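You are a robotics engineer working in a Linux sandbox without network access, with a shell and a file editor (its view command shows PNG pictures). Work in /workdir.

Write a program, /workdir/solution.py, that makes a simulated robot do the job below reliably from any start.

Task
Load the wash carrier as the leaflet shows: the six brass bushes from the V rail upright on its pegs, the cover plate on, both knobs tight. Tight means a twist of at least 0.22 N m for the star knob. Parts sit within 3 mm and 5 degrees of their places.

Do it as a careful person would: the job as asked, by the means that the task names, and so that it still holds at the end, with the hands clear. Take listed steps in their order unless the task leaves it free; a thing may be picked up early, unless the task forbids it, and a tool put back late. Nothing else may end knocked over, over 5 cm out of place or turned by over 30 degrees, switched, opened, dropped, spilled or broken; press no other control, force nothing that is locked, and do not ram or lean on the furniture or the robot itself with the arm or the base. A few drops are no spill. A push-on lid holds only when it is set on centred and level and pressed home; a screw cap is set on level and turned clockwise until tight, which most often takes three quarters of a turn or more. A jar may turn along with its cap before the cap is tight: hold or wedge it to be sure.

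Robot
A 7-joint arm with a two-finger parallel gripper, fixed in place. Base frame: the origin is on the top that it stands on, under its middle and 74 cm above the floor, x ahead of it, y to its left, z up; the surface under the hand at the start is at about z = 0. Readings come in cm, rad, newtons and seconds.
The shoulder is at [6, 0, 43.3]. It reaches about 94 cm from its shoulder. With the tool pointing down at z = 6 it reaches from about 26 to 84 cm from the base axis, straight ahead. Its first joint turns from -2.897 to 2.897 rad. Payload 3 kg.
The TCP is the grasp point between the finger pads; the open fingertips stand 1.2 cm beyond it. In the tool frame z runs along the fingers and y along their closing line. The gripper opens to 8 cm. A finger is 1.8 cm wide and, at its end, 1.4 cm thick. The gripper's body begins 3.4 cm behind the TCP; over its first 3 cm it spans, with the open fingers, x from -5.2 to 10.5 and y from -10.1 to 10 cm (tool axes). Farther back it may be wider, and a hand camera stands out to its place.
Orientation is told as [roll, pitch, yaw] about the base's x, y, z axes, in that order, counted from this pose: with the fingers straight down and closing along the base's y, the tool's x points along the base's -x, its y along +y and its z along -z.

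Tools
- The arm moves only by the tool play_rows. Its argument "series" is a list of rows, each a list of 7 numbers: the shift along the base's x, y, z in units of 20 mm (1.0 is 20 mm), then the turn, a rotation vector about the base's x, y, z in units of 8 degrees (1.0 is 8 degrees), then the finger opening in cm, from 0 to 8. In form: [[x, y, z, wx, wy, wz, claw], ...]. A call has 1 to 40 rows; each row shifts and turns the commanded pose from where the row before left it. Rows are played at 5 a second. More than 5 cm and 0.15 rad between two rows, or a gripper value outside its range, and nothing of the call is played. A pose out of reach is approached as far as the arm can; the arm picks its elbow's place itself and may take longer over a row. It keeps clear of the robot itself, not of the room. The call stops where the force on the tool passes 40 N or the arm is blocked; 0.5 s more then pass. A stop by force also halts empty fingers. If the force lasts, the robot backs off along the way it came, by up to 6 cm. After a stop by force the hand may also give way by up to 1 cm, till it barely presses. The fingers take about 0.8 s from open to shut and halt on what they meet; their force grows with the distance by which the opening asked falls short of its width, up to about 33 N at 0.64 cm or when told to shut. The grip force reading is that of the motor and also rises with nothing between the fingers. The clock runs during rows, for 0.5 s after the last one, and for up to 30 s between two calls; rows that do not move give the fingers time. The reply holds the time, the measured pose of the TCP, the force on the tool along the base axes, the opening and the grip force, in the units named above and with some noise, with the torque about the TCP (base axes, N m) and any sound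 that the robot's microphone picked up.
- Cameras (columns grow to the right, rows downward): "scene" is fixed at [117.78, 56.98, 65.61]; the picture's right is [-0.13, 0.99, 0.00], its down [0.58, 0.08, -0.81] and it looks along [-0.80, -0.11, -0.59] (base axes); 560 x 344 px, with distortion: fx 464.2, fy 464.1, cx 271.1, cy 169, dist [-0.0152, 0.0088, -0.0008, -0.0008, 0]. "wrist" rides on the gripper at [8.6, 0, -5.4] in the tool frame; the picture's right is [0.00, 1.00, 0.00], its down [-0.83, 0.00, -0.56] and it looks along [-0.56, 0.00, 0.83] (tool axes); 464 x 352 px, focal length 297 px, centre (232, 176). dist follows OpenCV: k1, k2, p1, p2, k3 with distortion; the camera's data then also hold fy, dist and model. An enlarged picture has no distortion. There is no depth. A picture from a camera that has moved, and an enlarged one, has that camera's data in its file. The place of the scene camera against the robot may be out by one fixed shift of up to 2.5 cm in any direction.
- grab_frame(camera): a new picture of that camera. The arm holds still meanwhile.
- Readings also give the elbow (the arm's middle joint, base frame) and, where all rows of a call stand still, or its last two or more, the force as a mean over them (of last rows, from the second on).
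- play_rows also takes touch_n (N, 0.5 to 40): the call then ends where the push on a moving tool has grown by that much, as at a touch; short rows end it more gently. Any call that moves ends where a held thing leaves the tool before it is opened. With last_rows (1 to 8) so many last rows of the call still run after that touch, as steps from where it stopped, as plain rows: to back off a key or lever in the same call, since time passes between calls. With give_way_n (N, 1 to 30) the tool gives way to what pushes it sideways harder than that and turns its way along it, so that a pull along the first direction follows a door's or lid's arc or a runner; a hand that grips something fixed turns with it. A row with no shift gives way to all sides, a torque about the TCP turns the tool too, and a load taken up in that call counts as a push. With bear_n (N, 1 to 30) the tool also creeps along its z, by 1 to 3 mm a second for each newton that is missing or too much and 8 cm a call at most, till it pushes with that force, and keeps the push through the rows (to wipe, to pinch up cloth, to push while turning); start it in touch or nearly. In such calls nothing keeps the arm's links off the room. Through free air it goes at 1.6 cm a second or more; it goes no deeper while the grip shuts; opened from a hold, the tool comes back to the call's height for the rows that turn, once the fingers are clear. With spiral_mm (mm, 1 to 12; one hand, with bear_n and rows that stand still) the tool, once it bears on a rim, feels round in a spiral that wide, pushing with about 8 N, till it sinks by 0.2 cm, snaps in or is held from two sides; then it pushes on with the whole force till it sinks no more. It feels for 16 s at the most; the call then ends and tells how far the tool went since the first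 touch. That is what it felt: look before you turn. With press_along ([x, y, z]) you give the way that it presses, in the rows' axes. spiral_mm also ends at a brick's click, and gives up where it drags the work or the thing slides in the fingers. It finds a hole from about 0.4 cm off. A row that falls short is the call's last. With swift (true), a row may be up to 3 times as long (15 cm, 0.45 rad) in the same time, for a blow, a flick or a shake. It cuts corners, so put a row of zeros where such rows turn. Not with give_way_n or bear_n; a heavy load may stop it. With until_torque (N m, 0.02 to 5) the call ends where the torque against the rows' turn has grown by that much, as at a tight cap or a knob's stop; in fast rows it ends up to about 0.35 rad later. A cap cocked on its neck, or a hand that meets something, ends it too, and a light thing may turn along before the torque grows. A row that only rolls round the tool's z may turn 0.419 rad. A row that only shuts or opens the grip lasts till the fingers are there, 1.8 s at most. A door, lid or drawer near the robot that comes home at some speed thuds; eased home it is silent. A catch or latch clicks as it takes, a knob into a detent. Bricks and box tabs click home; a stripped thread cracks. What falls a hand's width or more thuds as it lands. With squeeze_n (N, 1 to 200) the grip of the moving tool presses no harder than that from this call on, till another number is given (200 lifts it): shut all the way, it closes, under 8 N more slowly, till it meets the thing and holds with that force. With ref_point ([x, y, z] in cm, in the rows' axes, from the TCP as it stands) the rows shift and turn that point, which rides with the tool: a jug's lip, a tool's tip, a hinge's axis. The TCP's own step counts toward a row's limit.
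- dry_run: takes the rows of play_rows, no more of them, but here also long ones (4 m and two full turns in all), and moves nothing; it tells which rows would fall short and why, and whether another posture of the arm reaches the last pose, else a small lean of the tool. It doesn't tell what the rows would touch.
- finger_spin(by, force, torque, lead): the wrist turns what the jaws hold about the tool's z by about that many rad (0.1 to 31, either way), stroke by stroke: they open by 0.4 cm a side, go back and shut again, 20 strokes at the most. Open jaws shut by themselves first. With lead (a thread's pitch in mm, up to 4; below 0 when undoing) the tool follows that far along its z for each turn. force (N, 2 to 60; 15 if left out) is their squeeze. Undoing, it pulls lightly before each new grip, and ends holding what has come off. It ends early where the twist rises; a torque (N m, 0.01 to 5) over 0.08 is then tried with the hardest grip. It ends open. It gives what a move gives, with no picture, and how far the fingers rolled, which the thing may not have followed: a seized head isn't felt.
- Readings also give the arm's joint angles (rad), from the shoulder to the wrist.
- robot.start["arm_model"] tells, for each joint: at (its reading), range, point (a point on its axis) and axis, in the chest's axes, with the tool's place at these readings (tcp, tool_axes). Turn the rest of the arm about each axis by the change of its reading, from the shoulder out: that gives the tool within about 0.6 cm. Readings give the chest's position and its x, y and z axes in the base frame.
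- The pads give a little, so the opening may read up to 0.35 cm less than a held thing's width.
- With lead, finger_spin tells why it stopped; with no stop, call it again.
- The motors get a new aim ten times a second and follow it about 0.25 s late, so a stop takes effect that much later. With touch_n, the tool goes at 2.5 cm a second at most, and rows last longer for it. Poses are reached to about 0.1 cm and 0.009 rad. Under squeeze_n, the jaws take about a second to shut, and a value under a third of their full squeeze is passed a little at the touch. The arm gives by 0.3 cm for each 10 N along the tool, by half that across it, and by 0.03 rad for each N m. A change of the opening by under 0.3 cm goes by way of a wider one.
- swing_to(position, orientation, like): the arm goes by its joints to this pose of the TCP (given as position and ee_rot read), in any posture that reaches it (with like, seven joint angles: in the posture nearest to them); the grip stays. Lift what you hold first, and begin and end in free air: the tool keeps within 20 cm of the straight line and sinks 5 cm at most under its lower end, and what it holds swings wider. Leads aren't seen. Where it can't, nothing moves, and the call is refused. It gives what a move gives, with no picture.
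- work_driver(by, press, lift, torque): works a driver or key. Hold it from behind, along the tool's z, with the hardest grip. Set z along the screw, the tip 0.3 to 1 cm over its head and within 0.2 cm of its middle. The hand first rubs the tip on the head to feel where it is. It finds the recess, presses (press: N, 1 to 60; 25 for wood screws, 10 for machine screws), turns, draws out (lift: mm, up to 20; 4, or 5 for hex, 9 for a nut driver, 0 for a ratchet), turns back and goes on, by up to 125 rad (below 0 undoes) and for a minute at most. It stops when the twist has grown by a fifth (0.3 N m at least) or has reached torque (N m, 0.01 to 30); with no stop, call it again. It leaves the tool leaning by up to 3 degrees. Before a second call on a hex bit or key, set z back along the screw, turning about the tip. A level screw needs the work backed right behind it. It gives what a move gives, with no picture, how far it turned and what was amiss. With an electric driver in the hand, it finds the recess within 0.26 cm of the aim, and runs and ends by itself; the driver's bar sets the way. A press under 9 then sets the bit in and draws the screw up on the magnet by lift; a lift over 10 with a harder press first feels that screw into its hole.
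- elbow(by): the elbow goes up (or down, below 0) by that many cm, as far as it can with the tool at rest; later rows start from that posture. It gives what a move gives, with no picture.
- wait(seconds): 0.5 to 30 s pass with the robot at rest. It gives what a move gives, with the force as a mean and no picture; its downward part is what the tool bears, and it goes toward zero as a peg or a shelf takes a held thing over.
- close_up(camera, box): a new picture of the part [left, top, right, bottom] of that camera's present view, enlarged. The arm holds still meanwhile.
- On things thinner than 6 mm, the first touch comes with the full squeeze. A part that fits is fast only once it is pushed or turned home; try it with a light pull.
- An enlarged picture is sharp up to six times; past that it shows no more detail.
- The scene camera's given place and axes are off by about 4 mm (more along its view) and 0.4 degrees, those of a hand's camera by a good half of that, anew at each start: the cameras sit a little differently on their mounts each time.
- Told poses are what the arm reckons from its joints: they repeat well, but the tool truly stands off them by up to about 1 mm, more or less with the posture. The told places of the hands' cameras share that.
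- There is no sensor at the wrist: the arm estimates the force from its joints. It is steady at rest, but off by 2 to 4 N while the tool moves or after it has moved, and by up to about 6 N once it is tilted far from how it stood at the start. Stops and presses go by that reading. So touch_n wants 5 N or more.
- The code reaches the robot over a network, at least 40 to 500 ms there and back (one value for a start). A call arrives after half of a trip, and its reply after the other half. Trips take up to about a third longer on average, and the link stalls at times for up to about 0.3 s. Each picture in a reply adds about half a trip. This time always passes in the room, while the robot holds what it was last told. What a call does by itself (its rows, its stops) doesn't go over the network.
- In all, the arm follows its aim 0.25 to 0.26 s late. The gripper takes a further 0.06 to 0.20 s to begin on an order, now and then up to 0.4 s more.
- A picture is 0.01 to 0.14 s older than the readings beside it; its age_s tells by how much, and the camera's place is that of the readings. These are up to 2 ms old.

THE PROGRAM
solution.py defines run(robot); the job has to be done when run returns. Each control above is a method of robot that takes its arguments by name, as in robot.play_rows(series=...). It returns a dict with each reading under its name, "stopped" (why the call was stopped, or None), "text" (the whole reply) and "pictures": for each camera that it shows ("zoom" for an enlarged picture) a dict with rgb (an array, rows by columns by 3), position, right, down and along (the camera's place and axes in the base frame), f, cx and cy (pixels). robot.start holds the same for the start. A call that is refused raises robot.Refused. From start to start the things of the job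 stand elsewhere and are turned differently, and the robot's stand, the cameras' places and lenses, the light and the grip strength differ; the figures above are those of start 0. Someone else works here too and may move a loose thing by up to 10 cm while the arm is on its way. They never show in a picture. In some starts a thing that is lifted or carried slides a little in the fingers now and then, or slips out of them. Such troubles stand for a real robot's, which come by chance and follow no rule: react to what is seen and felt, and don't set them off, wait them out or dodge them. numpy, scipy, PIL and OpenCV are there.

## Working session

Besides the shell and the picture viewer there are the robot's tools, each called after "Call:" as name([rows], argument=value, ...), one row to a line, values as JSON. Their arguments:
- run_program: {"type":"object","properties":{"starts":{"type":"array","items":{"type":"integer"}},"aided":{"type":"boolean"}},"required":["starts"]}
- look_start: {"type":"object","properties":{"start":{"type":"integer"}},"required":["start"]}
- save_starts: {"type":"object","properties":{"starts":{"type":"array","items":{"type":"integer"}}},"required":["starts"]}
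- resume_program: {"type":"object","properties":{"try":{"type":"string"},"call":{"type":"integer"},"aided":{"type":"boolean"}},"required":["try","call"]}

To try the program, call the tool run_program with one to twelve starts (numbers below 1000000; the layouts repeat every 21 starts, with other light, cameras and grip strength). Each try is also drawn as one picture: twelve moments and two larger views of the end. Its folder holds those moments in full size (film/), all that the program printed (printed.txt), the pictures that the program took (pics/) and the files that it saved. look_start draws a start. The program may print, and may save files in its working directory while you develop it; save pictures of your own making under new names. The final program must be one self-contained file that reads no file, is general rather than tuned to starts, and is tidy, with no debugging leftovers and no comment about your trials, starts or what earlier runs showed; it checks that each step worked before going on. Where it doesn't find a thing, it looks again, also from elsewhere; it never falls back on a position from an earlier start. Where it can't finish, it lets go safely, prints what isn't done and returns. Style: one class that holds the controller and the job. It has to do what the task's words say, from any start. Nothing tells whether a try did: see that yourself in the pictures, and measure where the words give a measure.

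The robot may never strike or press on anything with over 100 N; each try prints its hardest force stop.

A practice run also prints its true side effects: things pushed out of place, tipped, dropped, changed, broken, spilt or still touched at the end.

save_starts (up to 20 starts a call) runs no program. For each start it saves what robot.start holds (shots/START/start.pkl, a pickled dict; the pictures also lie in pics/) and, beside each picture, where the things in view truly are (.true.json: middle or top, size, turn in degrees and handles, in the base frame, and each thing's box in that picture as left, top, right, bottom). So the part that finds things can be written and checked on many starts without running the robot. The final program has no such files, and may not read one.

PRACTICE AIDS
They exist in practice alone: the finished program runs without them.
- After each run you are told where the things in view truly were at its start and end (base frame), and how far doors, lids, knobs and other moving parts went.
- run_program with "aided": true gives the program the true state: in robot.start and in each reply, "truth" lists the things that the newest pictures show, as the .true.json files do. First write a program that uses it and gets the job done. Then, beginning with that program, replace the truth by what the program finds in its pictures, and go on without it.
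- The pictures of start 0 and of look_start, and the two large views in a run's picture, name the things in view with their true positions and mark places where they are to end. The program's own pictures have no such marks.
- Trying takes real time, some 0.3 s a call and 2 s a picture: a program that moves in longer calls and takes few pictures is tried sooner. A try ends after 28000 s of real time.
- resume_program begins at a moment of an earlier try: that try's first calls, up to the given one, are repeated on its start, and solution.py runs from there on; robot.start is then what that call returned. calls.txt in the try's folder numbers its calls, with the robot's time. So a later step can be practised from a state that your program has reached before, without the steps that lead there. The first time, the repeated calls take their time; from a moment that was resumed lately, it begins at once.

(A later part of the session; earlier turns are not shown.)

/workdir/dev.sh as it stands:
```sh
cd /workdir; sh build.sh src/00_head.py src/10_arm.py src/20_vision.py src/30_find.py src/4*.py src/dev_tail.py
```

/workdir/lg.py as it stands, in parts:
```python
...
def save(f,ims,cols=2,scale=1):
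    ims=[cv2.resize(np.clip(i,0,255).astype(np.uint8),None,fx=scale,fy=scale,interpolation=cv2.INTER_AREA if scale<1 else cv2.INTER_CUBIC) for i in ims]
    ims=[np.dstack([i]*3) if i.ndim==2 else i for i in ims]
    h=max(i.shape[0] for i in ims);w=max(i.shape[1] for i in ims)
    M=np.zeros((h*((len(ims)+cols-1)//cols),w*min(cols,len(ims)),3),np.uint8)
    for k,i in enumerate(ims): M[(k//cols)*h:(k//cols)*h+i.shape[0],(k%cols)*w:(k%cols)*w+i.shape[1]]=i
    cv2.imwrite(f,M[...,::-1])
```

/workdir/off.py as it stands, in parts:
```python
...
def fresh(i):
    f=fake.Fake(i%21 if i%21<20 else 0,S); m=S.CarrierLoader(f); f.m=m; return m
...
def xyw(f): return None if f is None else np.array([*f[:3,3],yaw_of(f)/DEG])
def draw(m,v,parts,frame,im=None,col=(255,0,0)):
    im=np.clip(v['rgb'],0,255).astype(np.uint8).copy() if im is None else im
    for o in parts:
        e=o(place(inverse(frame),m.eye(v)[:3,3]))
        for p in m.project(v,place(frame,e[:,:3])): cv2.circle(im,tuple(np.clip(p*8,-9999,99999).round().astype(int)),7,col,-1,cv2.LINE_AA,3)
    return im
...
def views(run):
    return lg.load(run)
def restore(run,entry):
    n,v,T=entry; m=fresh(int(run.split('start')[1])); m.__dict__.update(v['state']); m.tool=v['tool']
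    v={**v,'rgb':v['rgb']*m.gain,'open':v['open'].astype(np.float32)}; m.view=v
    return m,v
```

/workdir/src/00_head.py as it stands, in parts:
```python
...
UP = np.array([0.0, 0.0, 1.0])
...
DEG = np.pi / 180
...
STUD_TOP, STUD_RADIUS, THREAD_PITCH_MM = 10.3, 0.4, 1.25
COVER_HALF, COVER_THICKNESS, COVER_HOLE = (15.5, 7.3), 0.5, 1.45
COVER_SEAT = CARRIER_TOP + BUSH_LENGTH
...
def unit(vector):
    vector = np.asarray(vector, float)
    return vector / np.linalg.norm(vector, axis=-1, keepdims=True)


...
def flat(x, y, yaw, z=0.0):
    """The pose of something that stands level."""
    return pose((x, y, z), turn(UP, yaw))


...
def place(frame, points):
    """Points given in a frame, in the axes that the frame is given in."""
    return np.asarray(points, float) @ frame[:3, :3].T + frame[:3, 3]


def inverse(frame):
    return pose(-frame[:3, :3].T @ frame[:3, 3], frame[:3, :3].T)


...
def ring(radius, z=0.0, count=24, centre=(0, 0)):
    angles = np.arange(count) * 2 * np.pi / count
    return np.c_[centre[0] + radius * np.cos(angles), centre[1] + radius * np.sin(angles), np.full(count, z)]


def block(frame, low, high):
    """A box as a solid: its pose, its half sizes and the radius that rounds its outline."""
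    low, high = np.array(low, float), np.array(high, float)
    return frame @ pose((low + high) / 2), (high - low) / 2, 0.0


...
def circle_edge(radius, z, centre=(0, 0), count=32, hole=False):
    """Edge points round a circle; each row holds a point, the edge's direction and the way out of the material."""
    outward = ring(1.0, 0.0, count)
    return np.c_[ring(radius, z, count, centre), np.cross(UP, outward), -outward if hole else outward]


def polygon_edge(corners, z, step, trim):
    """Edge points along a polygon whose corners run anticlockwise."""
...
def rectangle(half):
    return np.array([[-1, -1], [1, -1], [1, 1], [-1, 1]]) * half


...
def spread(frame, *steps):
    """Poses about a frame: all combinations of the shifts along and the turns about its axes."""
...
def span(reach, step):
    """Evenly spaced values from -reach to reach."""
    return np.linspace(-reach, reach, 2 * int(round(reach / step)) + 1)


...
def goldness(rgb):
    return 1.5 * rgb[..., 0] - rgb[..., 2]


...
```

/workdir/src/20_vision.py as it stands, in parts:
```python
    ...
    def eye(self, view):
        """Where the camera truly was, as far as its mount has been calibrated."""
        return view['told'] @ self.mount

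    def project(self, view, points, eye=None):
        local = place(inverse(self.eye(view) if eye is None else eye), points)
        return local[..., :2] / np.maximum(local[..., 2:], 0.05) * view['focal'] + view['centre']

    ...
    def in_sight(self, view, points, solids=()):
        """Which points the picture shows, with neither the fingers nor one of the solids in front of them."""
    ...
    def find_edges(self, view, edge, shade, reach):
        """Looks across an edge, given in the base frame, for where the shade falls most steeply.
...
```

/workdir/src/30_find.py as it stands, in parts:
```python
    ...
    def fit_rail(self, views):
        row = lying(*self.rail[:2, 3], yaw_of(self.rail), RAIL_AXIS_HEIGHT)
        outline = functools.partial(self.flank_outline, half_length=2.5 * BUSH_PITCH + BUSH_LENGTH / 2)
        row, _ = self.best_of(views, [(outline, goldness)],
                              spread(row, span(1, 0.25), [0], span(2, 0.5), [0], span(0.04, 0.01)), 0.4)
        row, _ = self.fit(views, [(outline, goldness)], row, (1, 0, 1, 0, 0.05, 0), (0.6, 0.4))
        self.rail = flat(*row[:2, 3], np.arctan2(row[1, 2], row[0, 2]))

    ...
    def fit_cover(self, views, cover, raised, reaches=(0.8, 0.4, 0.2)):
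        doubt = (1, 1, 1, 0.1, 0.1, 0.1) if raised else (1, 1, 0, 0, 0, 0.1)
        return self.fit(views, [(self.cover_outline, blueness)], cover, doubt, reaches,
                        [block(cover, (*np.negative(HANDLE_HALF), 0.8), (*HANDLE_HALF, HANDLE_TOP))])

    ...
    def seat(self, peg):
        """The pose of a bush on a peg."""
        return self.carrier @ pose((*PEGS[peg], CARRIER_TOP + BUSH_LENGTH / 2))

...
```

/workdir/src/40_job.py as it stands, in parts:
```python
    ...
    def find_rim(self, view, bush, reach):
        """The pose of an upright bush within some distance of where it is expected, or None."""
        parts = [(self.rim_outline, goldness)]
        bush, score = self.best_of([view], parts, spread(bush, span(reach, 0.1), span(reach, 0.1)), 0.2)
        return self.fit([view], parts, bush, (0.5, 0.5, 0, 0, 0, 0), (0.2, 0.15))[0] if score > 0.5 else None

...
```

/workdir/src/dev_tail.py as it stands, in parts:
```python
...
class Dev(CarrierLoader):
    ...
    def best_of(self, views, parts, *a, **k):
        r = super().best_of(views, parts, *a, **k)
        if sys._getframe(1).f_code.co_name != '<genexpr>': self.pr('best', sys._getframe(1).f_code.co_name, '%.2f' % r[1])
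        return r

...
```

Call:
run_program(starts=[0,1,4,6,7,11,14,19], aided=true)

```text
start 0: the program ran to its end; ended at 348 s after 183 calls; force stops 0; side effects: none; picture: runs/013_start0/film.png
truly, at the start (base frame, cm): wash carrier middle [42.3, 37.1, 5.2], turned 31.0 degrees; brass bush middle [9.9, 31.1, 5.9], turned 135.0 degrees; brass bush middle [15.3, 36.5, 5.9], turned 135.0 degrees; brass bush middle [20.6, 41.9, 5.9], turned 135.0 degrees; brass bush middle [26.0, 47.2, 5.9], turned 135.0 degrees; brass bush middle [31.4, 52.6, 5.9], turned 135.0 degrees; brass bush middle [36.8, 58.0, 5.9], turned 135.0 degrees; blue cover plate middle [55.2, 67.1, 2.2], turned 129.0 degrees; star knob middle [27.8, 18.0, 1.1], turned 103.0 degrees; star knob middle [21.0, 23.1, 1.1], turned 85.0 degrees; leaflet middle [6.6, 54.9, 13.3], turned 45.0 degrees
truly, at the end (base frame, cm): wash carrier middle [42.3, 37.1, 5.2], turned 31.0 degrees; brass bush middle [52.0, 37.8, 4.8], turned -104.0 degrees; brass bush middle [44.4, 33.4, 4.8], turned 166.0 degrees; brass bush middle [37.1, 29.0, 4.8], turned 171.0 degrees; brass bush middle [47.4, 45.2, 4.8], turned -149.0 degrees; brass bush middle [40.1, 40.7, 4.8], turned -149.0 degrees; brass bush middle [32.7, 36.2, 4.8], turned -149.0 degrees; blue cover plate middle [55.2, 67.1, 2.2], turned 129.0 degrees; star knob middle [27.8, 18.0, 1.1], turned 103.0 degrees; star knob middle [21.0, 23.1, 1.1], turned 85.0 degrees; safety goggles middle [39.2, 96.5, 3.7], turned 30.0 degrees; nail brush middle [25.1, 86.6, 1.7], turned 115.0 degrees
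Traceback (most recent call last):
  File "solution.py", line 1346, in locate_cover
    self.need(share > 0.55, 'the cover is not where it was')
    ~~~~~~~~~^^^^^^^^^^^^^^^^^^^^^^^^^^^^^^^^^^^^^^^^^^^^^^^
  File "solution.py", line 1565, in need
    CarrierLoader.need(condition, setback)
    ~~~~~~~~~~~~~~~~~~^^^^^^^^^^^^^^^^^^^^
  File "solution.py", line 597, in need
    raise RuntimeError(setback)
RuntimeError: the cover is not where it was

start 1: the program ran to its end; ended at 365 s after 190 calls; force stops 0; side effects: none; picture: runs/013_start1/film.png
truly, at the start (base frame, cm): wash carrier middle [23.4, -43.7, 5.2], turned -48.0 degrees; brass bush middle [24.0, -17.0, 5.9], turned 45.0 degrees; brass bush middle [29.4, -22.3, 5.9], turned 45.0 degrees; brass bush middle [34.8, -27.7, 5.9], turned 45.0 degrees; brass bush middle [40.2, -33.1, 5.9], turned 45.0 degrees; brass bush middle [45.5, -38.5, 5.9], turned 45.0 degrees; brass bush middle [50.9, -43.8, 5.9], turned 45.0 degrees; blue cover plate middle [49.0, -66.7, 2.2], turned -53.0 degrees; star knob middle [27.2, -11.6, 1.1], turned 55.0 degrees; star knob middle [9.6, -21.7, 1.1], turned -121.0 degrees
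truly, at the end (base frame, cm): wash carrier middle [23.4, -43.7, 5.2], turned -48.0 degrees; brass bush middle [26.0, -53.0, 4.8], turned -3.0 degrees; brass bush middle [20.2, -46.5, 4.8], turned -2.0 degrees; brass bush middle [14.5, -40.2, 4.8], turned 43.0 degrees; brass bush middle [32.3, -47.3, 4.8], turned 87.0 degrees; blue cover plate middle [49.0, -66.7, 2.2], turned -53.0 degrees; star knob middle [27.2, -11.6, 1.1], turned 55.0 degrees
Traceback (most recent call last):
  File "solution.py", line 1346, in locate_cover
    self.need(share > 0.55, 'the cover is not where it was')
    ~~~~~~~~~^^^^^^^^^^^^^^^^^^^^^^^^^^^^^^^^^^^^^^^^^^^^^^^
  File "solution.py", line 1565, in need
    CarrierLoader.need(condition, setback)
    ~~~~~~~~~~~~~~~~~~^^^^^^^^^^^^^^^^^^^^
  File "solution.py", line 597, in need
    raise RuntimeError(setback)
RuntimeError: the cover is not where it was

start 4: the program ran to its end; ended at 227 s after 105 calls; force stops 0; side effects: none; picture: runs/013_start4/film.png
truly, at the start (base frame, cm): wash carrier middle [25.8, -42.7, 5.2], turned -32.0 degrees; brass bush middle [24.0, -17.0, 5.9], turned 45.0 degrees; brass bush middle [29.4, -22.3, 5.9], turned 45.0 degrees; brass bush middle [34.8, -27.7, 5.9], turned 45.0 degrees; brass bush middle [40.2, -33.1, 5.9], turned 45.0 degrees; brass bush middle [45.5, -38.5, 5.9], turned 45.0 degrees; brass bush middle [50.9, -43.8, 5.9], turned 45.0 degrees; blue cover plate middle [55.5, -68.0, 2.2], turned -136.0 degrees; star knob middle [2.8, -23.9, 1.1], turned -74.0 degrees; star knob middle [9.5, -28.6, 1.1], turned 127.0 degrees
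truly, at the end (base frame, cm): wash carrier middle [25.8, -42.7, 5.2], turned -32.0 degrees; brass bush middle [34.8, -27.7, 5.9], turned 45.0 degrees; brass bush middle [35.4, -43.7, 4.8], turned 102.0 degrees; brass bush middle [28.1, -39.2, 4.8], turned 12.0 degrees; brass bush middle [20.8, -34.6, 4.8], turned 12.0 degrees; blue cover plate middle [55.5, -68.0, 2.2], turned -136.0 degrees; star knob middle [2.8, -23.9, 1.1], turned -74.0 degrees; star knob middle [9.5, -28.6, 1.1], turned 127.0 degrees; leaflet middle [51.7, -11.4, 13.3], turned -47.0 degrees
Traceback (most recent call last):
  File "solution.py", line 1319, in set_on_peg
    self.need(self.find_rim(self.picture(), self.seat(peg), 0.3) is not None, 'the bush does not sit on its peg')
    ~~~~~~~~~^^^^^^^^^^^^^^^^^^^^^^^^^^^^^^^^^^^^^^^^^^^^^^^^^^^^^^^^^^^^^^^^^^^^^^^^^^^^^^^^^^^^^^^^^^^^^^^^^^^^
  File "solution.py", line 1565, in need
    CarrierLoader.need(condition, setback)
    ~~~~~~~~~~~~~~~~~~^^^^^^^^^^^^^^^^^^^^
  File "solution.py", line 597, in need
    raise RuntimeError(setback)
RuntimeError: the bush does not sit on its peg

start 6: the program ran to its end; ended at 362 s after 188 calls; force stops 0; side effects: none; picture: runs/013_start6/film.png
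truly, at the start (base frame, cm): wash carrier middle [55.1, -12.3, 5.2], turned -16.0 degrees; brass bush middle [29.0, 5.0, 5.9], turned 90.0 degrees; brass bush middle [36.6, 5.0, 5.9], turned 90.0 degrees; brass bush middle [44.2, 5.0, 5.9], turned 90.0 degrees; brass bush middle [51.8, 5.0, 5.9], turned 90.0 degrees; brass bush middle [59.4, 5.0, 5.9], turned 90.0 degrees; brass bush middle [67.0, 5.0, 5.9], turned 90.0 degrees; blue cover plate middle [90.0, -7.5, 2.2], turned 1.0 degrees; star knob middle [32.7, -13.6, 1.1], turned -165.0 degrees; star knob middle [29.6, 14.9, 1.1], turned 111.0 degrees
truly, at the end (base frame, cm): wash carrier middle [55.1, -12.3, 5.2], turned -16.0 degrees; brass bush middle [62.2, -18.8, 4.8], turned 29.0 degrees; brass bush middle [53.9, -16.4, 4.8], turned 119.0 degrees; brass bush middle [45.7, -14.0, 4.8], turned 80.0 degrees; brass bush middle [64.6, -10.5, 4.8], turned 124.0 degrees; brass bush middle [56.2, -8.1, 4.8], turned 119.0 degrees; brass bush middle [48.0, -5.8, 4.8], turned 74.0 degrees; blue cover plate middle [90.0, -7.5, 2.2], turned 1.0 degrees; star knob middle [32.7, -13.6, 1.1], turned -165.0 degrees; safety goggles middle [96.0, 30.5, 3.7], turned -15.0 degrees; nail brush middle [79.0, 33.5, 1.7], turned 70.0 degrees
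Traceback (most recent call last):
  File "solution.py", line 1388, in reach_handle
    self.need(share > 0.5, 'the cover is not where it was')
    ~~~~~~~~~^^^^^^^^^^^^^^^^^^^^^^^^^^^^^^^^^^^^^^^^^^^^^^
  File "solution.py", line 1565, in need
    CarrierLoader.need(condition, setback)
    ~~~~~~~~~~~~~~~~~~^^^^^^^^^^^^^^^^^^^^
  File "solution.py", line 597, in need
    raise RuntimeError(setback)
RuntimeError: the cover is not where it was

start 7: the program ran to its end; ended at 347 s after 197 calls; force stops 0; side effects: none; picture: runs/013_start7/film.png
truly, at the start (base frame, cm): wash carrier middle [48.1, -3.4, 5.2], turned 1.0 degrees; brass bush middle [29.0, 15.0, 5.9], turned 90.0 degrees; brass bush middle [36.6, 15.0, 5.9], turned 90.0 degrees; brass bush middle [44.2, 15.0, 5.9], turned 90.0 degrees; brass bush middle [51.8, 15.0, 5.9], turned 90.0 degrees; brass bush middle [59.4, 15.0, 5.9], turned 90.0 degrees; brass bush middle [67.0, 15.0, 5.9], turned 90.0 degrees; blue cover plate middle [91.2, 5.4, 2.2], turned -128.0 degrees; star knob middle [25.8, 5.1, 1.1], turned 165.0 degrees; star knob middle [27.5, -6.4, 1.1], turned 154.0 degrees; leaflet middle [49.7, 35.7, 13.3], turned -11.0 degrees
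truly, at the end (base frame, cm): wash carrier middle [48.1, -3.4, 5.2], turned 1.0 degrees; brass bush middle [56.8, -7.5, 4.8], turned 45.0 degrees; brass bush middle [48.2, -7.7, 4.8], turned 45.0 degrees; brass bush middle [39.6, -7.8, 4.8], turned 91.0 degrees; brass bush middle [56.5, 1.1, 4.8], turned 135.0 degrees; brass bush middle [48.0, 0.9, 4.8], turned 135.0 degrees; brass bush middle [39.5, 0.7, 4.8], turned 90.0 degrees; blue cover plate middle [91.2, 5.4, 2.2], turned -128.0 degrees; star knob middle [25.8, 5.1, 1.1], turned 165.0 degrees; star knob middle [27.5, -6.4, 1.1], turned 154.0 degrees; safety goggles middle [96.0, 40.5, 3.7], turned -15.0 degrees; nail brush middle [79.0, 43.5, 1.7], turned 70.0 degrees
Traceback (most recent call last):
  File "solution.py", line 1388, in reach_handle
    self.need(share > 0.5, 'the cover is not where it was')
    ~~~~~~~~~^^^^^^^^^^^^^^^^^^^^^^^^^^^^^^^^^^^^^^^^^^^^^^
  File "solution.py", line 1565, in need
    CarrierLoader.need(condition, setback)
    ~~~~~~~~~~~~~~~~~~^^^^^^^^^^^^^^^^^^^^
  File "solution.py", line 597, in need
    raise RuntimeError(setback)
RuntimeError: the cover is not where it was

start 11: the program ran to its end; ended at 310 s after 192 calls; force stops 0; side effects: none; picture: runs/013_start11/film.png
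truly, at the start (base frame, cm): wash carrier middle [29.3, -40.0, 5.2], turned -45.0 degrees; brass bush middle [27.6, -13.4, 5.9], turned 45.0 degrees; brass bush middle [33.0, -18.8, 5.9], turned 45.0 degrees; brass bush middle [38.3, -24.2, 5.9], turned 45.0 degrees; brass bush middle [43.7, -29.6, 5.9], turned 45.0 degrees; brass bush middle [49.1, -34.9, 5.9], turned 45.0 degrees; brass bush middle [54.4, -40.3, 5.9], turned 45.0 degrees; blue cover plate middle [65.2, -59.8, 2.2], turned -120.0 degrees; star knob middle [16.1, -18.9, 1.1], turned 20.0 degrees; star knob middle [10.3, -28.2, 1.1], turned -95.0 degrees
truly, at the end (base frame, cm): wash carrier middle [29.3, -40.0, 5.2], turned -45.0 degrees; brass bush middle [32.3, -49.1, 4.8], turned 180.0 degrees; brass bush middle [26.2, -43.0, 4.8], turned 180.0 degrees; brass bush middle [20.1, -36.9, 4.8], turned -131.0 degrees; brass bush middle [38.4, -43.2, 4.8], turned -90.0 degrees; brass bush middle [32.3, -37.1, 4.8], turned -90.0 degrees; brass bush middle [26.3, -30.9, 4.8], turned 0.0 degrees; blue cover plate middle [65.2, -59.8, 2.2], turned -120.0 degrees; star knob middle [16.1, -18.9, 1.1], turned 20.0 degrees; star knob middle [10.3, -28.2, 1.1], turned -95.0 degrees; safety goggles middle [93.0, -42.8, 3.7], turned -60.0 degrees; nail brush middle [83.1, -28.6, 1.7], turned 25.0 degrees
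Traceback (most recent call last):
  File "solution.py", line 1346, in locate_cover
    self.need(share > 0.55, 'the cover is not where it was')
    ~~~~~~~~~^^^^^^^^^^^^^^^^^^^^^^^^^^^^^^^^^^^^^^^^^^^^^^^
  File "solution.py", line 1565, in need
    CarrierLoader.need(condition, setback)
    ~~~~~~~~~~~~~~~~~~^^^^^^^^^^^^^^^^^^^^
  File "solution.py", line 597, in need
    raise RuntimeError(setback)
RuntimeError: the cover is not where it was

start 14: the program ran to its end; ended at 366 s after 207 calls; force stops 0; side effects: none; picture: runs/013_start14/film.png
truly, at the start (base frame, cm): wash carrier middle [52.7, -3.0, 5.2], turned 3.0 degrees; brass bush middle [29.0, 15.0, 5.9], turned 90.0 degrees; brass bush middle [36.6, 15.0, 5.9], turned 90.0 degrees; brass bush middle [44.2, 15.0, 5.9], turned 90.0 degrees; brass bush middle [51.8, 15.0, 5.9], turned 90.0 degrees; brass bush middle [59.4, 15.0, 5.9], turned 90.0 degrees; brass bush middle [67.0, 15.0, 5.9], turned 90.0 degrees; blue cover plate middle [90.3, 7.2, 2.2], turned 126.0 degrees; star knob middle [27.4, 3.5, 1.1], turned -2.0 degrees; star knob middle [22.2, -6.5, 1.1], turned -39.0 degrees; leaflet middle [49.4, 35.2, 13.3], turned 3.0 degrees
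truly, at the end (base frame, cm): wash carrier middle [52.7, -3.0, 5.2], turned 3.0 degrees; brass bush middle [61.5, -6.8, 4.8], turned -132.0 degrees; brass bush middle [53.0, -7.4, 4.8], turned -42.0 degrees; brass bush middle [44.4, -7.8, 4.8], turned -87.0 degrees; brass bush middle [61.2, 1.8, 4.8], turned -42.0 degrees; brass bush middle [52.5, 1.2, 4.8], turned -42.0 degrees; brass bush middle [43.9, 0.7, 4.8], turned -87.0 degrees; blue cover plate middle [85.4, -2.7, 2.2], turned 126.0 degrees; star knob middle [27.4, 3.5, 1.1], turned -2.0 degrees; star knob middle [22.2, -6.5, 1.1], turned -39.0 degrees
Traceback (most recent call last):
  File "solution.py", line 1388, in reach_handle
    self.need(share > 0.5, 'the cover is not where it was')
    ~~~~~~~~~^^^^^^^^^^^^^^^^^^^^^^^^^^^^^^^^^^^^^^^^^^^^^^
  File "solution.py", line 1565, in need
    CarrierLoader.need(condition, setback)
    ~~~~~~~~~~~~~~~~~~^^^^^^^^^^^^^^^^^^^^
  File "solution.py", line 597, in need
    raise RuntimeError(setback)
RuntimeError: the cover is not where it was

start 19: the program ran to its end; ended at 362 s after 193 calls; force stops 0; side effects: none; picture: runs/013_start19/film.png
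truly, at the start (base frame, cm): wash carrier middle [44.9, -1.8, 5.2], turned -163.0 degrees; brass bush middle [29.0, 15.0, 5.9], turned 90.0 degrees; brass bush middle [36.6, 15.0, 5.9], turned 90.0 degrees; brass bush middle [44.2, 15.0, 5.9], turned 90.0 degrees; brass bush middle [51.8, 15.0, 5.9], turned 90.0 degrees; brass bush middle [59.4, 15.0, 5.9], turned 90.0 degrees; brass bush middle [67.0, 15.0, 5.9], turned 90.0 degrees; blue cover plate middle [89.9, 2.1, 2.2], turned 156.0 degrees; star knob middle [41.8, 21.1, 1.1], turned -162.0 degrees; star knob middle [16.4, 10.0, 1.1], turned 16.0 degrees; leaflet middle [51.4, 37.9, 13.3], turned -10.0 degrees; work gloves middle [6.2, 39.1, 1.3], turned 8.0 degrees
truly, at the end (base frame, cm): wash carrier middle [44.9, -1.8, 5.2], turned -162.0 degrees; brass bush middle [54.4, -3.3, 4.8], turned -117.0 degrees; brass bush middle [46.3, -5.9, 4.8], turned -116.0 degrees; brass bush middle [38.1, -8.6, 4.8], turned -70.0 degrees; brass bush middle [51.9, 4.9, 4.8], turned -27.0 degrees; brass bush middle [43.7, 2.3, 4.8], turned -117.0 degrees; brass bush middle [35.4, -0.3, 4.8], turned -72.0 degrees; blue cover plate middle [89.9, 2.1, 2.2], turned 156.0 degrees; star knob middle [41.8, 21.1, 1.1], turned -162.0 degrees; star knob middle [16.4, 10.0, 1.1], turned 16.0 degrees; safety goggles middle [96.0, 40.5, 3.7], turned -15.0 degrees; nail brush middle [79.0, 43.5, 1.7], turned 70.0 degrees
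Traceback (most recent call last):
  File "solution.py", line 1388, in reach_handle
    self.need(share > 0.5, 'the cover is not where it was')
    ~~~~~~~~~^^^^^^^^^^^^^^^^^^^^^^^^^^^^^^^^^^^^^^^^^^^^^^
  File "solution.py", line 1565, in need
    CarrierLoader.need(condition, setback)
    ~~~~~~~~~~~~~~~~~~^^^^^^^^^^^^^^^^^^^^
  File "solution.py", line 597, in need
    raise RuntimeError(setback)
RuntimeError: the cover is not where it was
```

```bash
cd /workdir; for s in 0 1 11 6 7 14 19; do echo -- $s; grep -E "fit_cover|SETBACK" runs/013_start$s/log.txt | tail -n 4 | cut -c1-120; done; echo; tail -n 4 runs/013_start4/log.txt | cut -c1-150; grep -h "best find_rim" runs/013_*/log.txt | awk '{print $3}' | sort | head -12 | tr '\n' ' '; python - <<'EOF'
import sys; sys.path.insert(0,'/workdir')
from off import *
ims=[]
for s in (0,1,11,6,7,14,19,4):
    r=f'013_start{s}'; L=views(r); m,v=restore(r,L[-1])
    ims.append(draw(m,v,[m.cover_outline],m.cover) if s!=4 else draw(m,v,[m.rim_outline],m.seat(2)))
lg.save('tmp/m.png',ims,3,1)
EOF
```

```text
-- 0
    fit fit_cover 0.74 [55.48 67.29  0.  ] 128.85 by [-0.02 -0.21  0.  ]
    fit fit_cover 0.97 [55.37 67.19  0.  ] 128.82 by [-0.13  0.19  0.  ]
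    fit fit_cover 0.50 [55.28 67.1   0.  ] 128.73 by [-0.09 -0.08  0.  ]
    SETBACK the cover is not where it was
-- 1
    fit fit_cover 0.98 [ 49.03 -66.52   0.  ] 127.01 by [ 0.03 -0.02  0.  ]
    fit fit_cover 0.79 [ 49.15 -66.83   0.  ] 127.02 by [ 0.15 -0.33  0.  ]
    fit fit_cover 0.53 [ 49.06 -66.71   0.  ] 127.38 by [-0.08  0.12  0.  ]
    SETBACK the cover is not where it was
-- 11
    fit fit_cover 0.93 [ 65.19 -59.7    0.  ] 59.96 by [ 0.19 -0.2   0.  ]
    fit fit_cover 0.93 [ 65.32 -59.86   0.  ] 59.92 by [-0.18 -0.36  0.  ]
    fit fit_cover 0.47 [ 65.3  -59.78   0.  ] 59.98 by [-0.02  0.08  0.  ]
    SETBACK the cover is not where it was
-- 6
    fit fit_cover 0.98 [90.11 -7.55  0.  ] 0.97 by [ 0.11 -0.05  0.  ]
    fit fit_cover 0.79 [89.91 -7.47  0.  ] 1.31 by [-0.19  0.08  0.  ]
    fit fit_cover 0.49 [90.01 -7.6   0.  ] 0.76 by [ 0.09 -0.13  0.  ]
    SETBACK the cover is not where it was
-- 7
    fit fit_cover 0.91 [91.35  4.92  0.  ] 50.88 by [-0.15 -0.08  0.  ]
    fit fit_cover 0.74 [91.18  5.45  0.  ] 51.06 by [-0.17  0.53  0.  ]
    fit fit_cover 0.45 [91.38  5.73  0.  ] 50.97 by [0.2  0.28 0.  ]
    SETBACK the cover is not where it was
-- 14
    fit fit_cover 0.55 [90.28  7.39  0.  ] 126.19 by [0.05 0.13 0.  ]
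    fit fit_cover 0.84 [85.26 -2.52  0.  ] 125.60 by [0.19 0.17 0.  ]
    fit fit_cover 0.39 [85.32 -2.58  0.  ] 125.79 by [ 0.06 -0.05  0.  ]
    SETBACK the cover is not where it was
-- 19
    fit fit_cover 0.85 [90.1   2.21  0.  ] 156.53 by [ 0.1  -0.29  0.  ]
    fit fit_cover 0.69 [89.91  2.15  0.  ] 156.48 by [-0.2  -0.06  0.  ]
    fit fit_cover 0.36 [89.91  2.17  0.  ] 156.81 by [0.   0.01 0.  ]
    SETBACK the cover is not where it was

103 225s play_ grip<release  p [35.42, -43.97, 6.77] r [  0.11  -0.4  -78.44] f [-1.8, 0.1, 1.8] gap 6.59 0.0 
104 226s play_ set_on_peg<load_bush  p [35.41, -43.87, 14.76] r [  0.11  -0.29 -78.38] f [0.4, -0.3, 1.5] gap 6.59 0.1 
    best find_rim 0.46
    SETBACK the bush does not sit on its peg
0.46 0.51 0.52 0.54 0.56 0.59 0.61 0.62 0.63 0.64 0.65 0.67 
```

View /workdir/tmp/m.png

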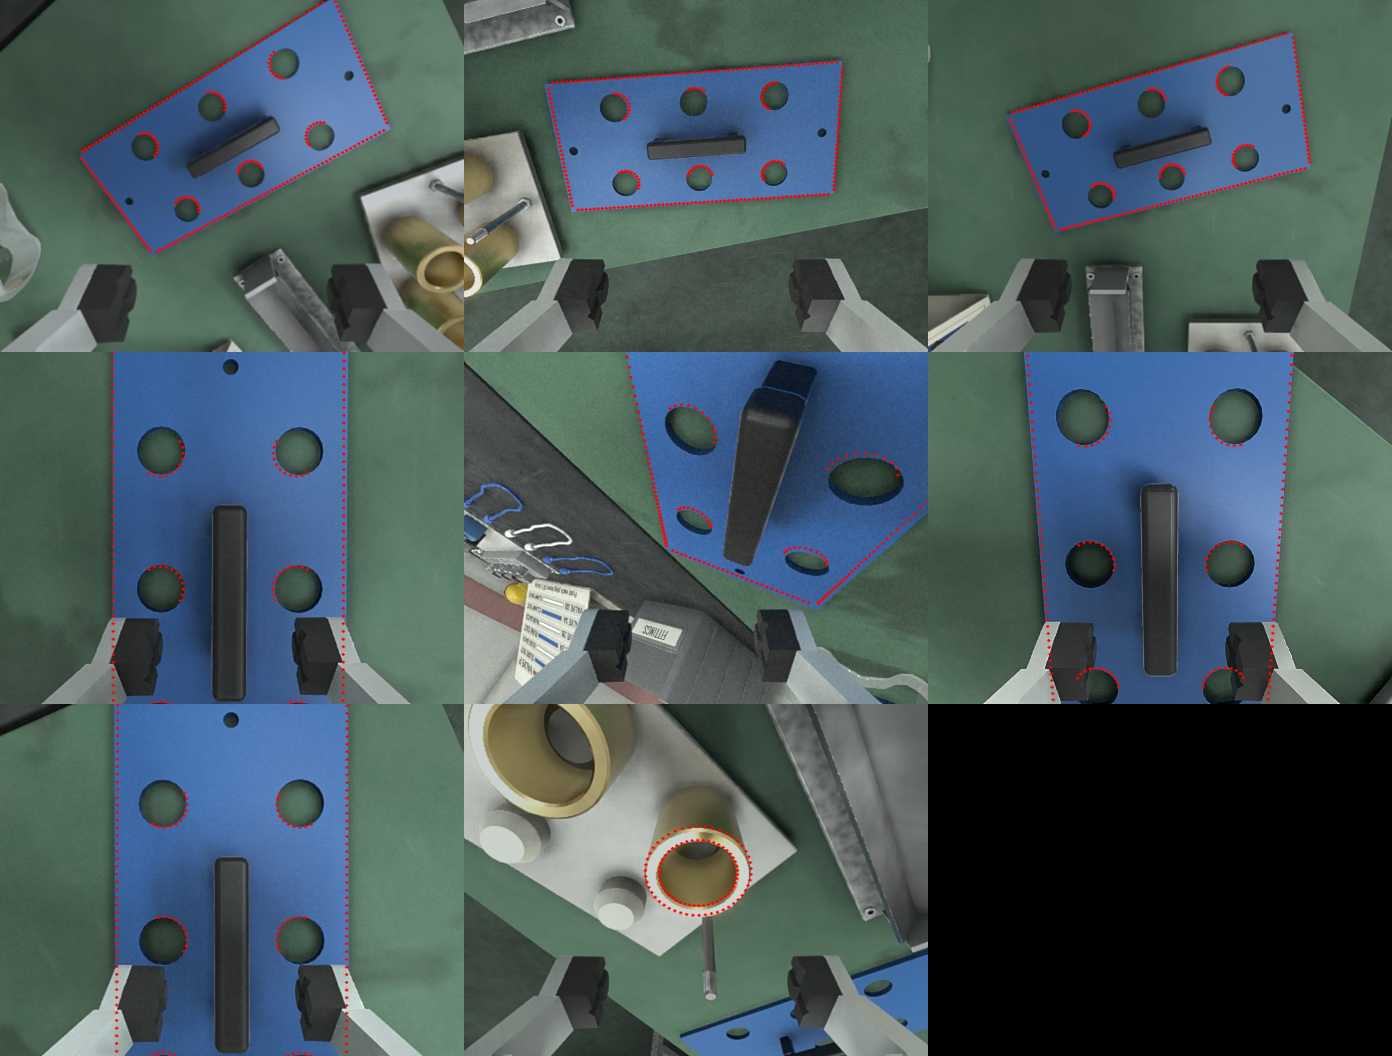

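```bash
cd /workdir && cat > tmp/f.py <<'EOF'
import sys; sys.path.insert(0,'.')
from off import *
data=[]
for s in (0,1,11,6,7,14,19):
    r=f'013_start{s}'; L=views(r)
    for e in L:
        if 'locate_cover' in e[0] or 'reach_handle' in e[0]:
            m,v=restore(r,e); t=[t for t in e[2] if 'cover' in t['name']][0]; data.append((m,v,flat(*t['centre'][:2],t['yaw']*DEG)))
print(len(data),t)
def outline(p):
    hx,hy,r,th,px,py,sx,sr=p
    e=[polygon_edge(rectangle((hx,hy)),th,0.5,0.6)[:0]]
    c=rectangle((hx,hy)); 
    for a,b,n in zip(c,np.roll(c,-1,0),(50,24,50,24)):
        a=np.r_[a,th];b=np.r_[b,th];al=unit(b-a); e.append(np.c_[np.linspace(a+.6*al,b-.6*al,n),np.tile(np.r_[al,np.cross(al,UP)],(n,1))])
    e+=[circle_edge(r,th,(x*px,y*py),24,True) for x in(-1,0,1) for y in(-1,1)]+[circle_edge(sr,th,(x*sx,0),12,True) for x in(-1,1)]
    return np.vstack(e)
p=np.array([15.55,7.35,1.45,0.5,8.6,4.3,13.9,0.48]); F=[d[2] for d in data]
for reach in (5,3,2):
    obs=[]
    for (m,v,_),f in zip(data,F):
        e=outline(p); eye=place(inverse(f),m.eye(v)[:3,3]); k=np.flatnonzero(((eye-e[:,:3])*e[:,6:]).sum(1)<0.0)
        k=k[m.in_sight(v,place(f,e[k,:3]),[block(f,(-5,-1,0.8),(5,1,4.5))])]
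        E=np.c_[place(f,e[k,:3]),e[k,3:6]@f[:3,:3].T,e[k,6:]@f[:3,:3].T]; px,ac,h=m.find_edges(v,E,blueness,reach); g=h>10; obs.append((k[g],px[g],ac[g]))
    def res(x):
        e=outline(x[:8]); out=[]
        for i,((m,v,_),f,(k,px,ac)) in enumerate(zip(data,F,obs)):
            d=x[8+3*i:11+3*i]; out.append(((m.project(v,place(f@flat(*d),e[k,:3]))-px)*ac).sum(1))
        return np.concatenate(out)
    r=least_squares(res,np.r_[p,np.zeros(3*len(F))],loss='cauchy',f_scale=0.5); p=r.x[:8]; F=[f@flat(*r.x[8+3*i:11+3*i]) for i,f in enumerate(F)]
    print(np.round(p,3).tolist(),np.median(np.abs(r.fun)))
for f,d in zip(F,data): print((f-d[2])[:2,3],end=' ')
print()
pos={};neg={}
sh={'gold':goldness,'none':None,'red':lambda c:c[...,0],'2r-b':lambda c:2*c[...,0]-c[...,2]}
for s in (0,1,4,11,6,7,14,19):
    r=f'013_start{s}'; L=views(r); m0=fresh(s)
    for e in L:
        if not e[0].split()[1].startswith(('set_on_peg','check_b')) or e[1]['state']['holding']: continue
        m=m0; m.__dict__.update(e[1]['state']); v={**e[1],'rgb':e[1]['rgb']*m.gain,'open':e[1]['open'].astype(np.float32)}
        for peg in range(6):
            if m.in_sight(v,place(m.seat(peg),ring(2.4,3.35))).mean()<0.95: continue
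            for k,f in sh.items():
                sc=m.best_of([v],[(m.rim_outline,f)],spread(m.seat(peg),span(.3,.1),span(.3,.1)),0.2)[1]
                (pos if peg<=len(m.filled) else neg).setdefault(k,[]).append(sc)
for k in sh: print(k,len(pos[k]),len(neg[k]),np.sort(pos[k])[:5],np.sort(neg[k])[-5:])
EOF
python tmp/f.py
```

```text
13 {'name': 'blue cover plate', 'centre': [89.9, 2.1, 2.2], 'size': [31.0, 14.6, 4.4], 'yaw': 156.0, 'tilt': 0, 'foot_top_z': [0.0, 4.4]}
[15.56, 7.342, 1.459, 0.707, 8.626, 4.308, 13.84, 0.421] 0.09125599186114774
[15.552, 7.339, 1.463, 0.719, 8.624, 4.305, 13.815, 0.419] 0.08856433975315257
[15.552, 7.339, 1.463, 0.719, 8.624, 4.305, 13.816, 0.42] 0.0890114423976272
[ 0.06 -0.01] [ 0.05 -0.01] [0.1  0.09] [0.01 0.02] [-0.02 -0.06] [0.02 0.06] [-0.17  0.21] [-0.07  0.07] [-0.11  0.05] [-0.07  0.13] [-0.07  0.13] [0.07 0.05] [-0.01  0.06] Traceback (most recent call last):
  File "/workdir/tmp/f.py", line 39, in <module>
    if not e[0].split()[1].startswith(('set_on_peg','check_b')) or e[1]['state']['holding']: continue
           ~~~~~~~~~~~~^^^
IndexError: list index out of range
```

```bash
cd /workdir && sed -i "s/e\[0\].split()\[1\].startswith/(e[0].split()+[''])[1].startswith/; s/e=outline(x\[:8\]); out=\[\]/e=outline(x[:8]); out=[300*(x[[0,1,4,5]]-(15.5,7.3,8.6,4.3))]/" tmp/f.py && python tmp/f.py | tail -n 6
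```

```text
[15.547, 7.335, 1.46, 0.729, 8.617, 4.301, 13.809, 0.419] 0.0895016697658067
[ 0.06 -0.01] [ 0.05 -0.01] [0.1  0.09] [0.02 0.02] [-0.02 -0.06] [0.02 0.06] [-0.18  0.2 ] [-0.07  0.07] [-0.11  0.05] [-0.07  0.13] [-0.07  0.13] [0.07 0.05] [-0.01  0.06] 
gold 51 18 [0.46 0.54 0.56 0.59 0.61] [0.06 0.06 0.08 0.09 0.09]
none 51 18 [0.87 0.88 0.89 0.9  0.9 ] [0.36 0.37 0.39 0.39 0.42]
red 51 18 [0.47 0.52 0.6  0.7  0.72] [0.09 0.1  0.11 0.16 0.19]
2r-b 51 18 [0.65 0.7  0.8  0.81 0.83] [0.09 0.1  0.11 0.16 0.17]
```

```bash
cd /workdir && sed -i 's/(15.5, 7.3), 0.5, 1.45/(15.54, 7.335), 0.74, 1.46/; s/return 1.5 \* rgb\[..., 0\] - rgb\[..., 2\]/return 2 * rgb[..., 0] - rgb[..., 2]/' src/00_head.py && sed -i 's/if score > 0.5 else None/if score > 0.45 else None/' src/40_job.py && sh dev.sh && python tmp/b.py | tr -d '[]' | awk 'NF>5 && $3>0.4 {n[$1]++; sc[$1]+=$3; sh[$1]+=$5; z[$1]+=$12; e[$1]+=sqrt($10*$10+$11*$11); t[$1]+=sqrt(($7-$8)^2)} END{for(k in n) printf "  %s n%d sc %.2f sh %.2f z %.2f xy %.2f tilt %.1f\n",k,n[k],sc[k]/n[k],sh[k]/n[k],z[k]/n[k],e[k]/n[k],t[k]/n[k]}'; python - <<'EOF'
import sys; sys.path.insert(0,'/workdir')
from off import *
for s in (0,1,11,6,7,14,19):
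    r=f'013_start{s}'; L=views(r); out=[]
    for e in L:
        if 'locate_cover' in e[0] or 'reach_handle' in e[0]:
            m,v=restore(r,e); t=[t for t in e[2] if 'cover' in t['name']][0]; f,sh=m.fit_cover([v],m.cover,False); out.append('%.2f %s'%(sh,f[:2,3]-t['centre'][:2]))
    # rail refit
    e=[e for e in L if 'calibrate' in e[0]][-1]; m,_=restore(r,[x for x in L if 'pick_lying' in x[0]][0]); vs=[{**x[1],'rgb':x[1]['rgb']*m.gain,'open':x[1]['open'].astype(np.float32)} for x in L if 'survey' in x[0] or 'find_rail' in x[0]]
    b=xyw(m.rail); m.fit_rail(vs); print(s,out,len(vs),b,xyw(m.rail))
EOF
grep -E "^== " runs/013_start{0,1,6,7,11,14,19}/log.txt | grep put_cover; grep -A12 "drag_cover" runs/013_start14/log.txt | cut -c1-170 | head -16
```

```text
  over n10 sc 0.60 sh 0.85 z 0.11 xy 0.09 tilt 0.6
  stood n10 sc 0.97 sh 0.81 z 0.11 xy 0.09 tilt 0.0
  above n14 sc 0.65 sh 0.66 z -0.06 xy 0.14 tilt 1.1
  pre n10 sc 0.68 sh 0.57 z 0.09 xy 0.30 tilt 0.0
  done n8 sc 0.97 sh 0.82 z -0.01 xy 0.08 tilt 0.0
0 ['1.00 [ 0.07 -0.01]'] 3 [23.32 44.51  0.   45.  ] [23.29 44.49  0.   45.01]
1 ['1.00 [ 0.05 -0.01]'] 3 [ 37.41 -30.31   0.   -44.9 ] [ 37.41 -30.31   0.   -44.9 ]
11 ['0.99 [0.1  0.08]'] 3 [ 41.01 -26.7    0.   -45.28] [ 41.14 -26.48   0.   -46.03]
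6 ['1.00 [0.02 0.02]', '0.99 [-0.   -0.06]'] 3 [47.88  5.08  0.    0.03] [47.87  5.09  0.   -0.04]
7 ['0.98 [0.02 0.06]', '0.88 [-0.18  0.2 ]'] 3 [48.08 14.62  0.   -1.11] [48.06 14.6   0.   -1.07]
14 ['0.98 [-0.07  0.07]', '0.95 [-0.11  0.04]', '1.00 [-0.07  0.12]', '1.00 [-0.07  0.12]'] 3 [47.96 15.17  0.    0.72] [47.95 15.17  0.    0.69]
19 ['0.99 [0.08 0.05]', '0.99 [0.   0.06]'] 4 [48.06 14.89  0.    1.01] [48.07 14.7   0.    0.5 ]
runs/013_start0/log.txt:== 181 put_cover_on ()
runs/013_start1/log.txt:== 188 put_cover_on ()
runs/013_start6/log.txt:== 179 put_cover_on ()
runs/013_start7/log.txt:== 191 put_cover_on ()
runs/013_start11/log.txt:== 190 put_cover_on ()
runs/013_start14/log.txt:== 188 put_cover_on ()
runs/013_start19/log.txt:== 185 put_cover_on ()
    plans drag_cover 132 9 0.7s cost 3.6 room 1.0 [ 0.14  1.32 -0.09  0.96  0.23  0.41 -2.21]
191 336s play_ grip<open_to  p [89.55, 7.18, 25.13] r [   0.23   17.3  -175.1 ] f [-0.5, -0.3, -0.1] gap 4.5 0.1 
192 339s swing reach_handle<drag_cover  p [90.11, 7.25, 10.3] r [-24.52  10.83 121.12] f [-0.3, 1.1, 1.2] gap 4.5 0.1 
    fit fit_cover 0.55 [90.28  7.39  0.  ] 126.19 by [0.05 0.13 0.  ]
195 341s play_ lower<reach_handle  p [90.1, 7.34, 6.65] r [-24.41  10.89 121.24] f [-0.7, 0.9, 0.6] gap 4.5 0.0 
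196 343s play_ lower<reach_handle {'touch_n': 13.0} p [90.15, 7.38, 4.34] r [-24.41  10.89 121.3 ] f [-1.3, 1.2, 1.6] gap 4.5 0.1 
197 346s play_ grip<drag_cover {'squeeze_n': 12} p [90.21, 7.42, 4.27] r [-24.29  11.   121.3 ] f [-0.8, 1.2, 1.6] gap 2.26 12.1 
198 351s play_ drag_cover<put_cover_on {'touch_n': 25} p [84.95, -2.7, 4.43] r [-24.29  11.   121.3 ] f [0.2, 2.1, 1.9] gap 2.26 12.3 
199 353s play_ grip<drag_cover {'squeeze_n': 200} p [84.95, -2.72, 4.31] r [-24.81  10.77 121.18] f [-1.0, -0.4, 1.5] gap 4.47 0.1 
200 355s play_ drag_cover<put_cover_on  p [84.86, -2.71, 11.3] r [-24.81  10.77 121.18] f [-1.0, 1.0, -0.7] gap 4.47 0.1 
    plans look_from 24 14 0.1s cost 0.2 room 19.8 [ 0.1   0.86 -0.13  1.31 -0.18  0.79 -2.18]
201 357s swing look_from<locate_cover  p [84.51, -2.07, 25.18] r [  0.    17.48 132.81] f [-0.5, 0.6, 1.6] gap 4.47 0.0 
    fit fit_cover 0.84 [85.26 -2.52  0.  ] 125.60 by [0.19 0.17 0.  ]
    plans put_cover_on 10 8 0.3s cost 1.1 room 1.9 [-0.03  1.18  0.06  1.12 -0.65  0.69 -1.73]
    plans look_from 12 12 0.1s cost 0.6 room 14.8 [ 0.03  0.45 -0.07  1.94 -0.01  1.23 -0.09]
203 361s swing look_from<check_bushes  p [57.78, -2.57, 23.53] r [-0.29 27.33  3.04] f [-1.1, -0.6, 1.4] gap 4.47 0.1 
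```

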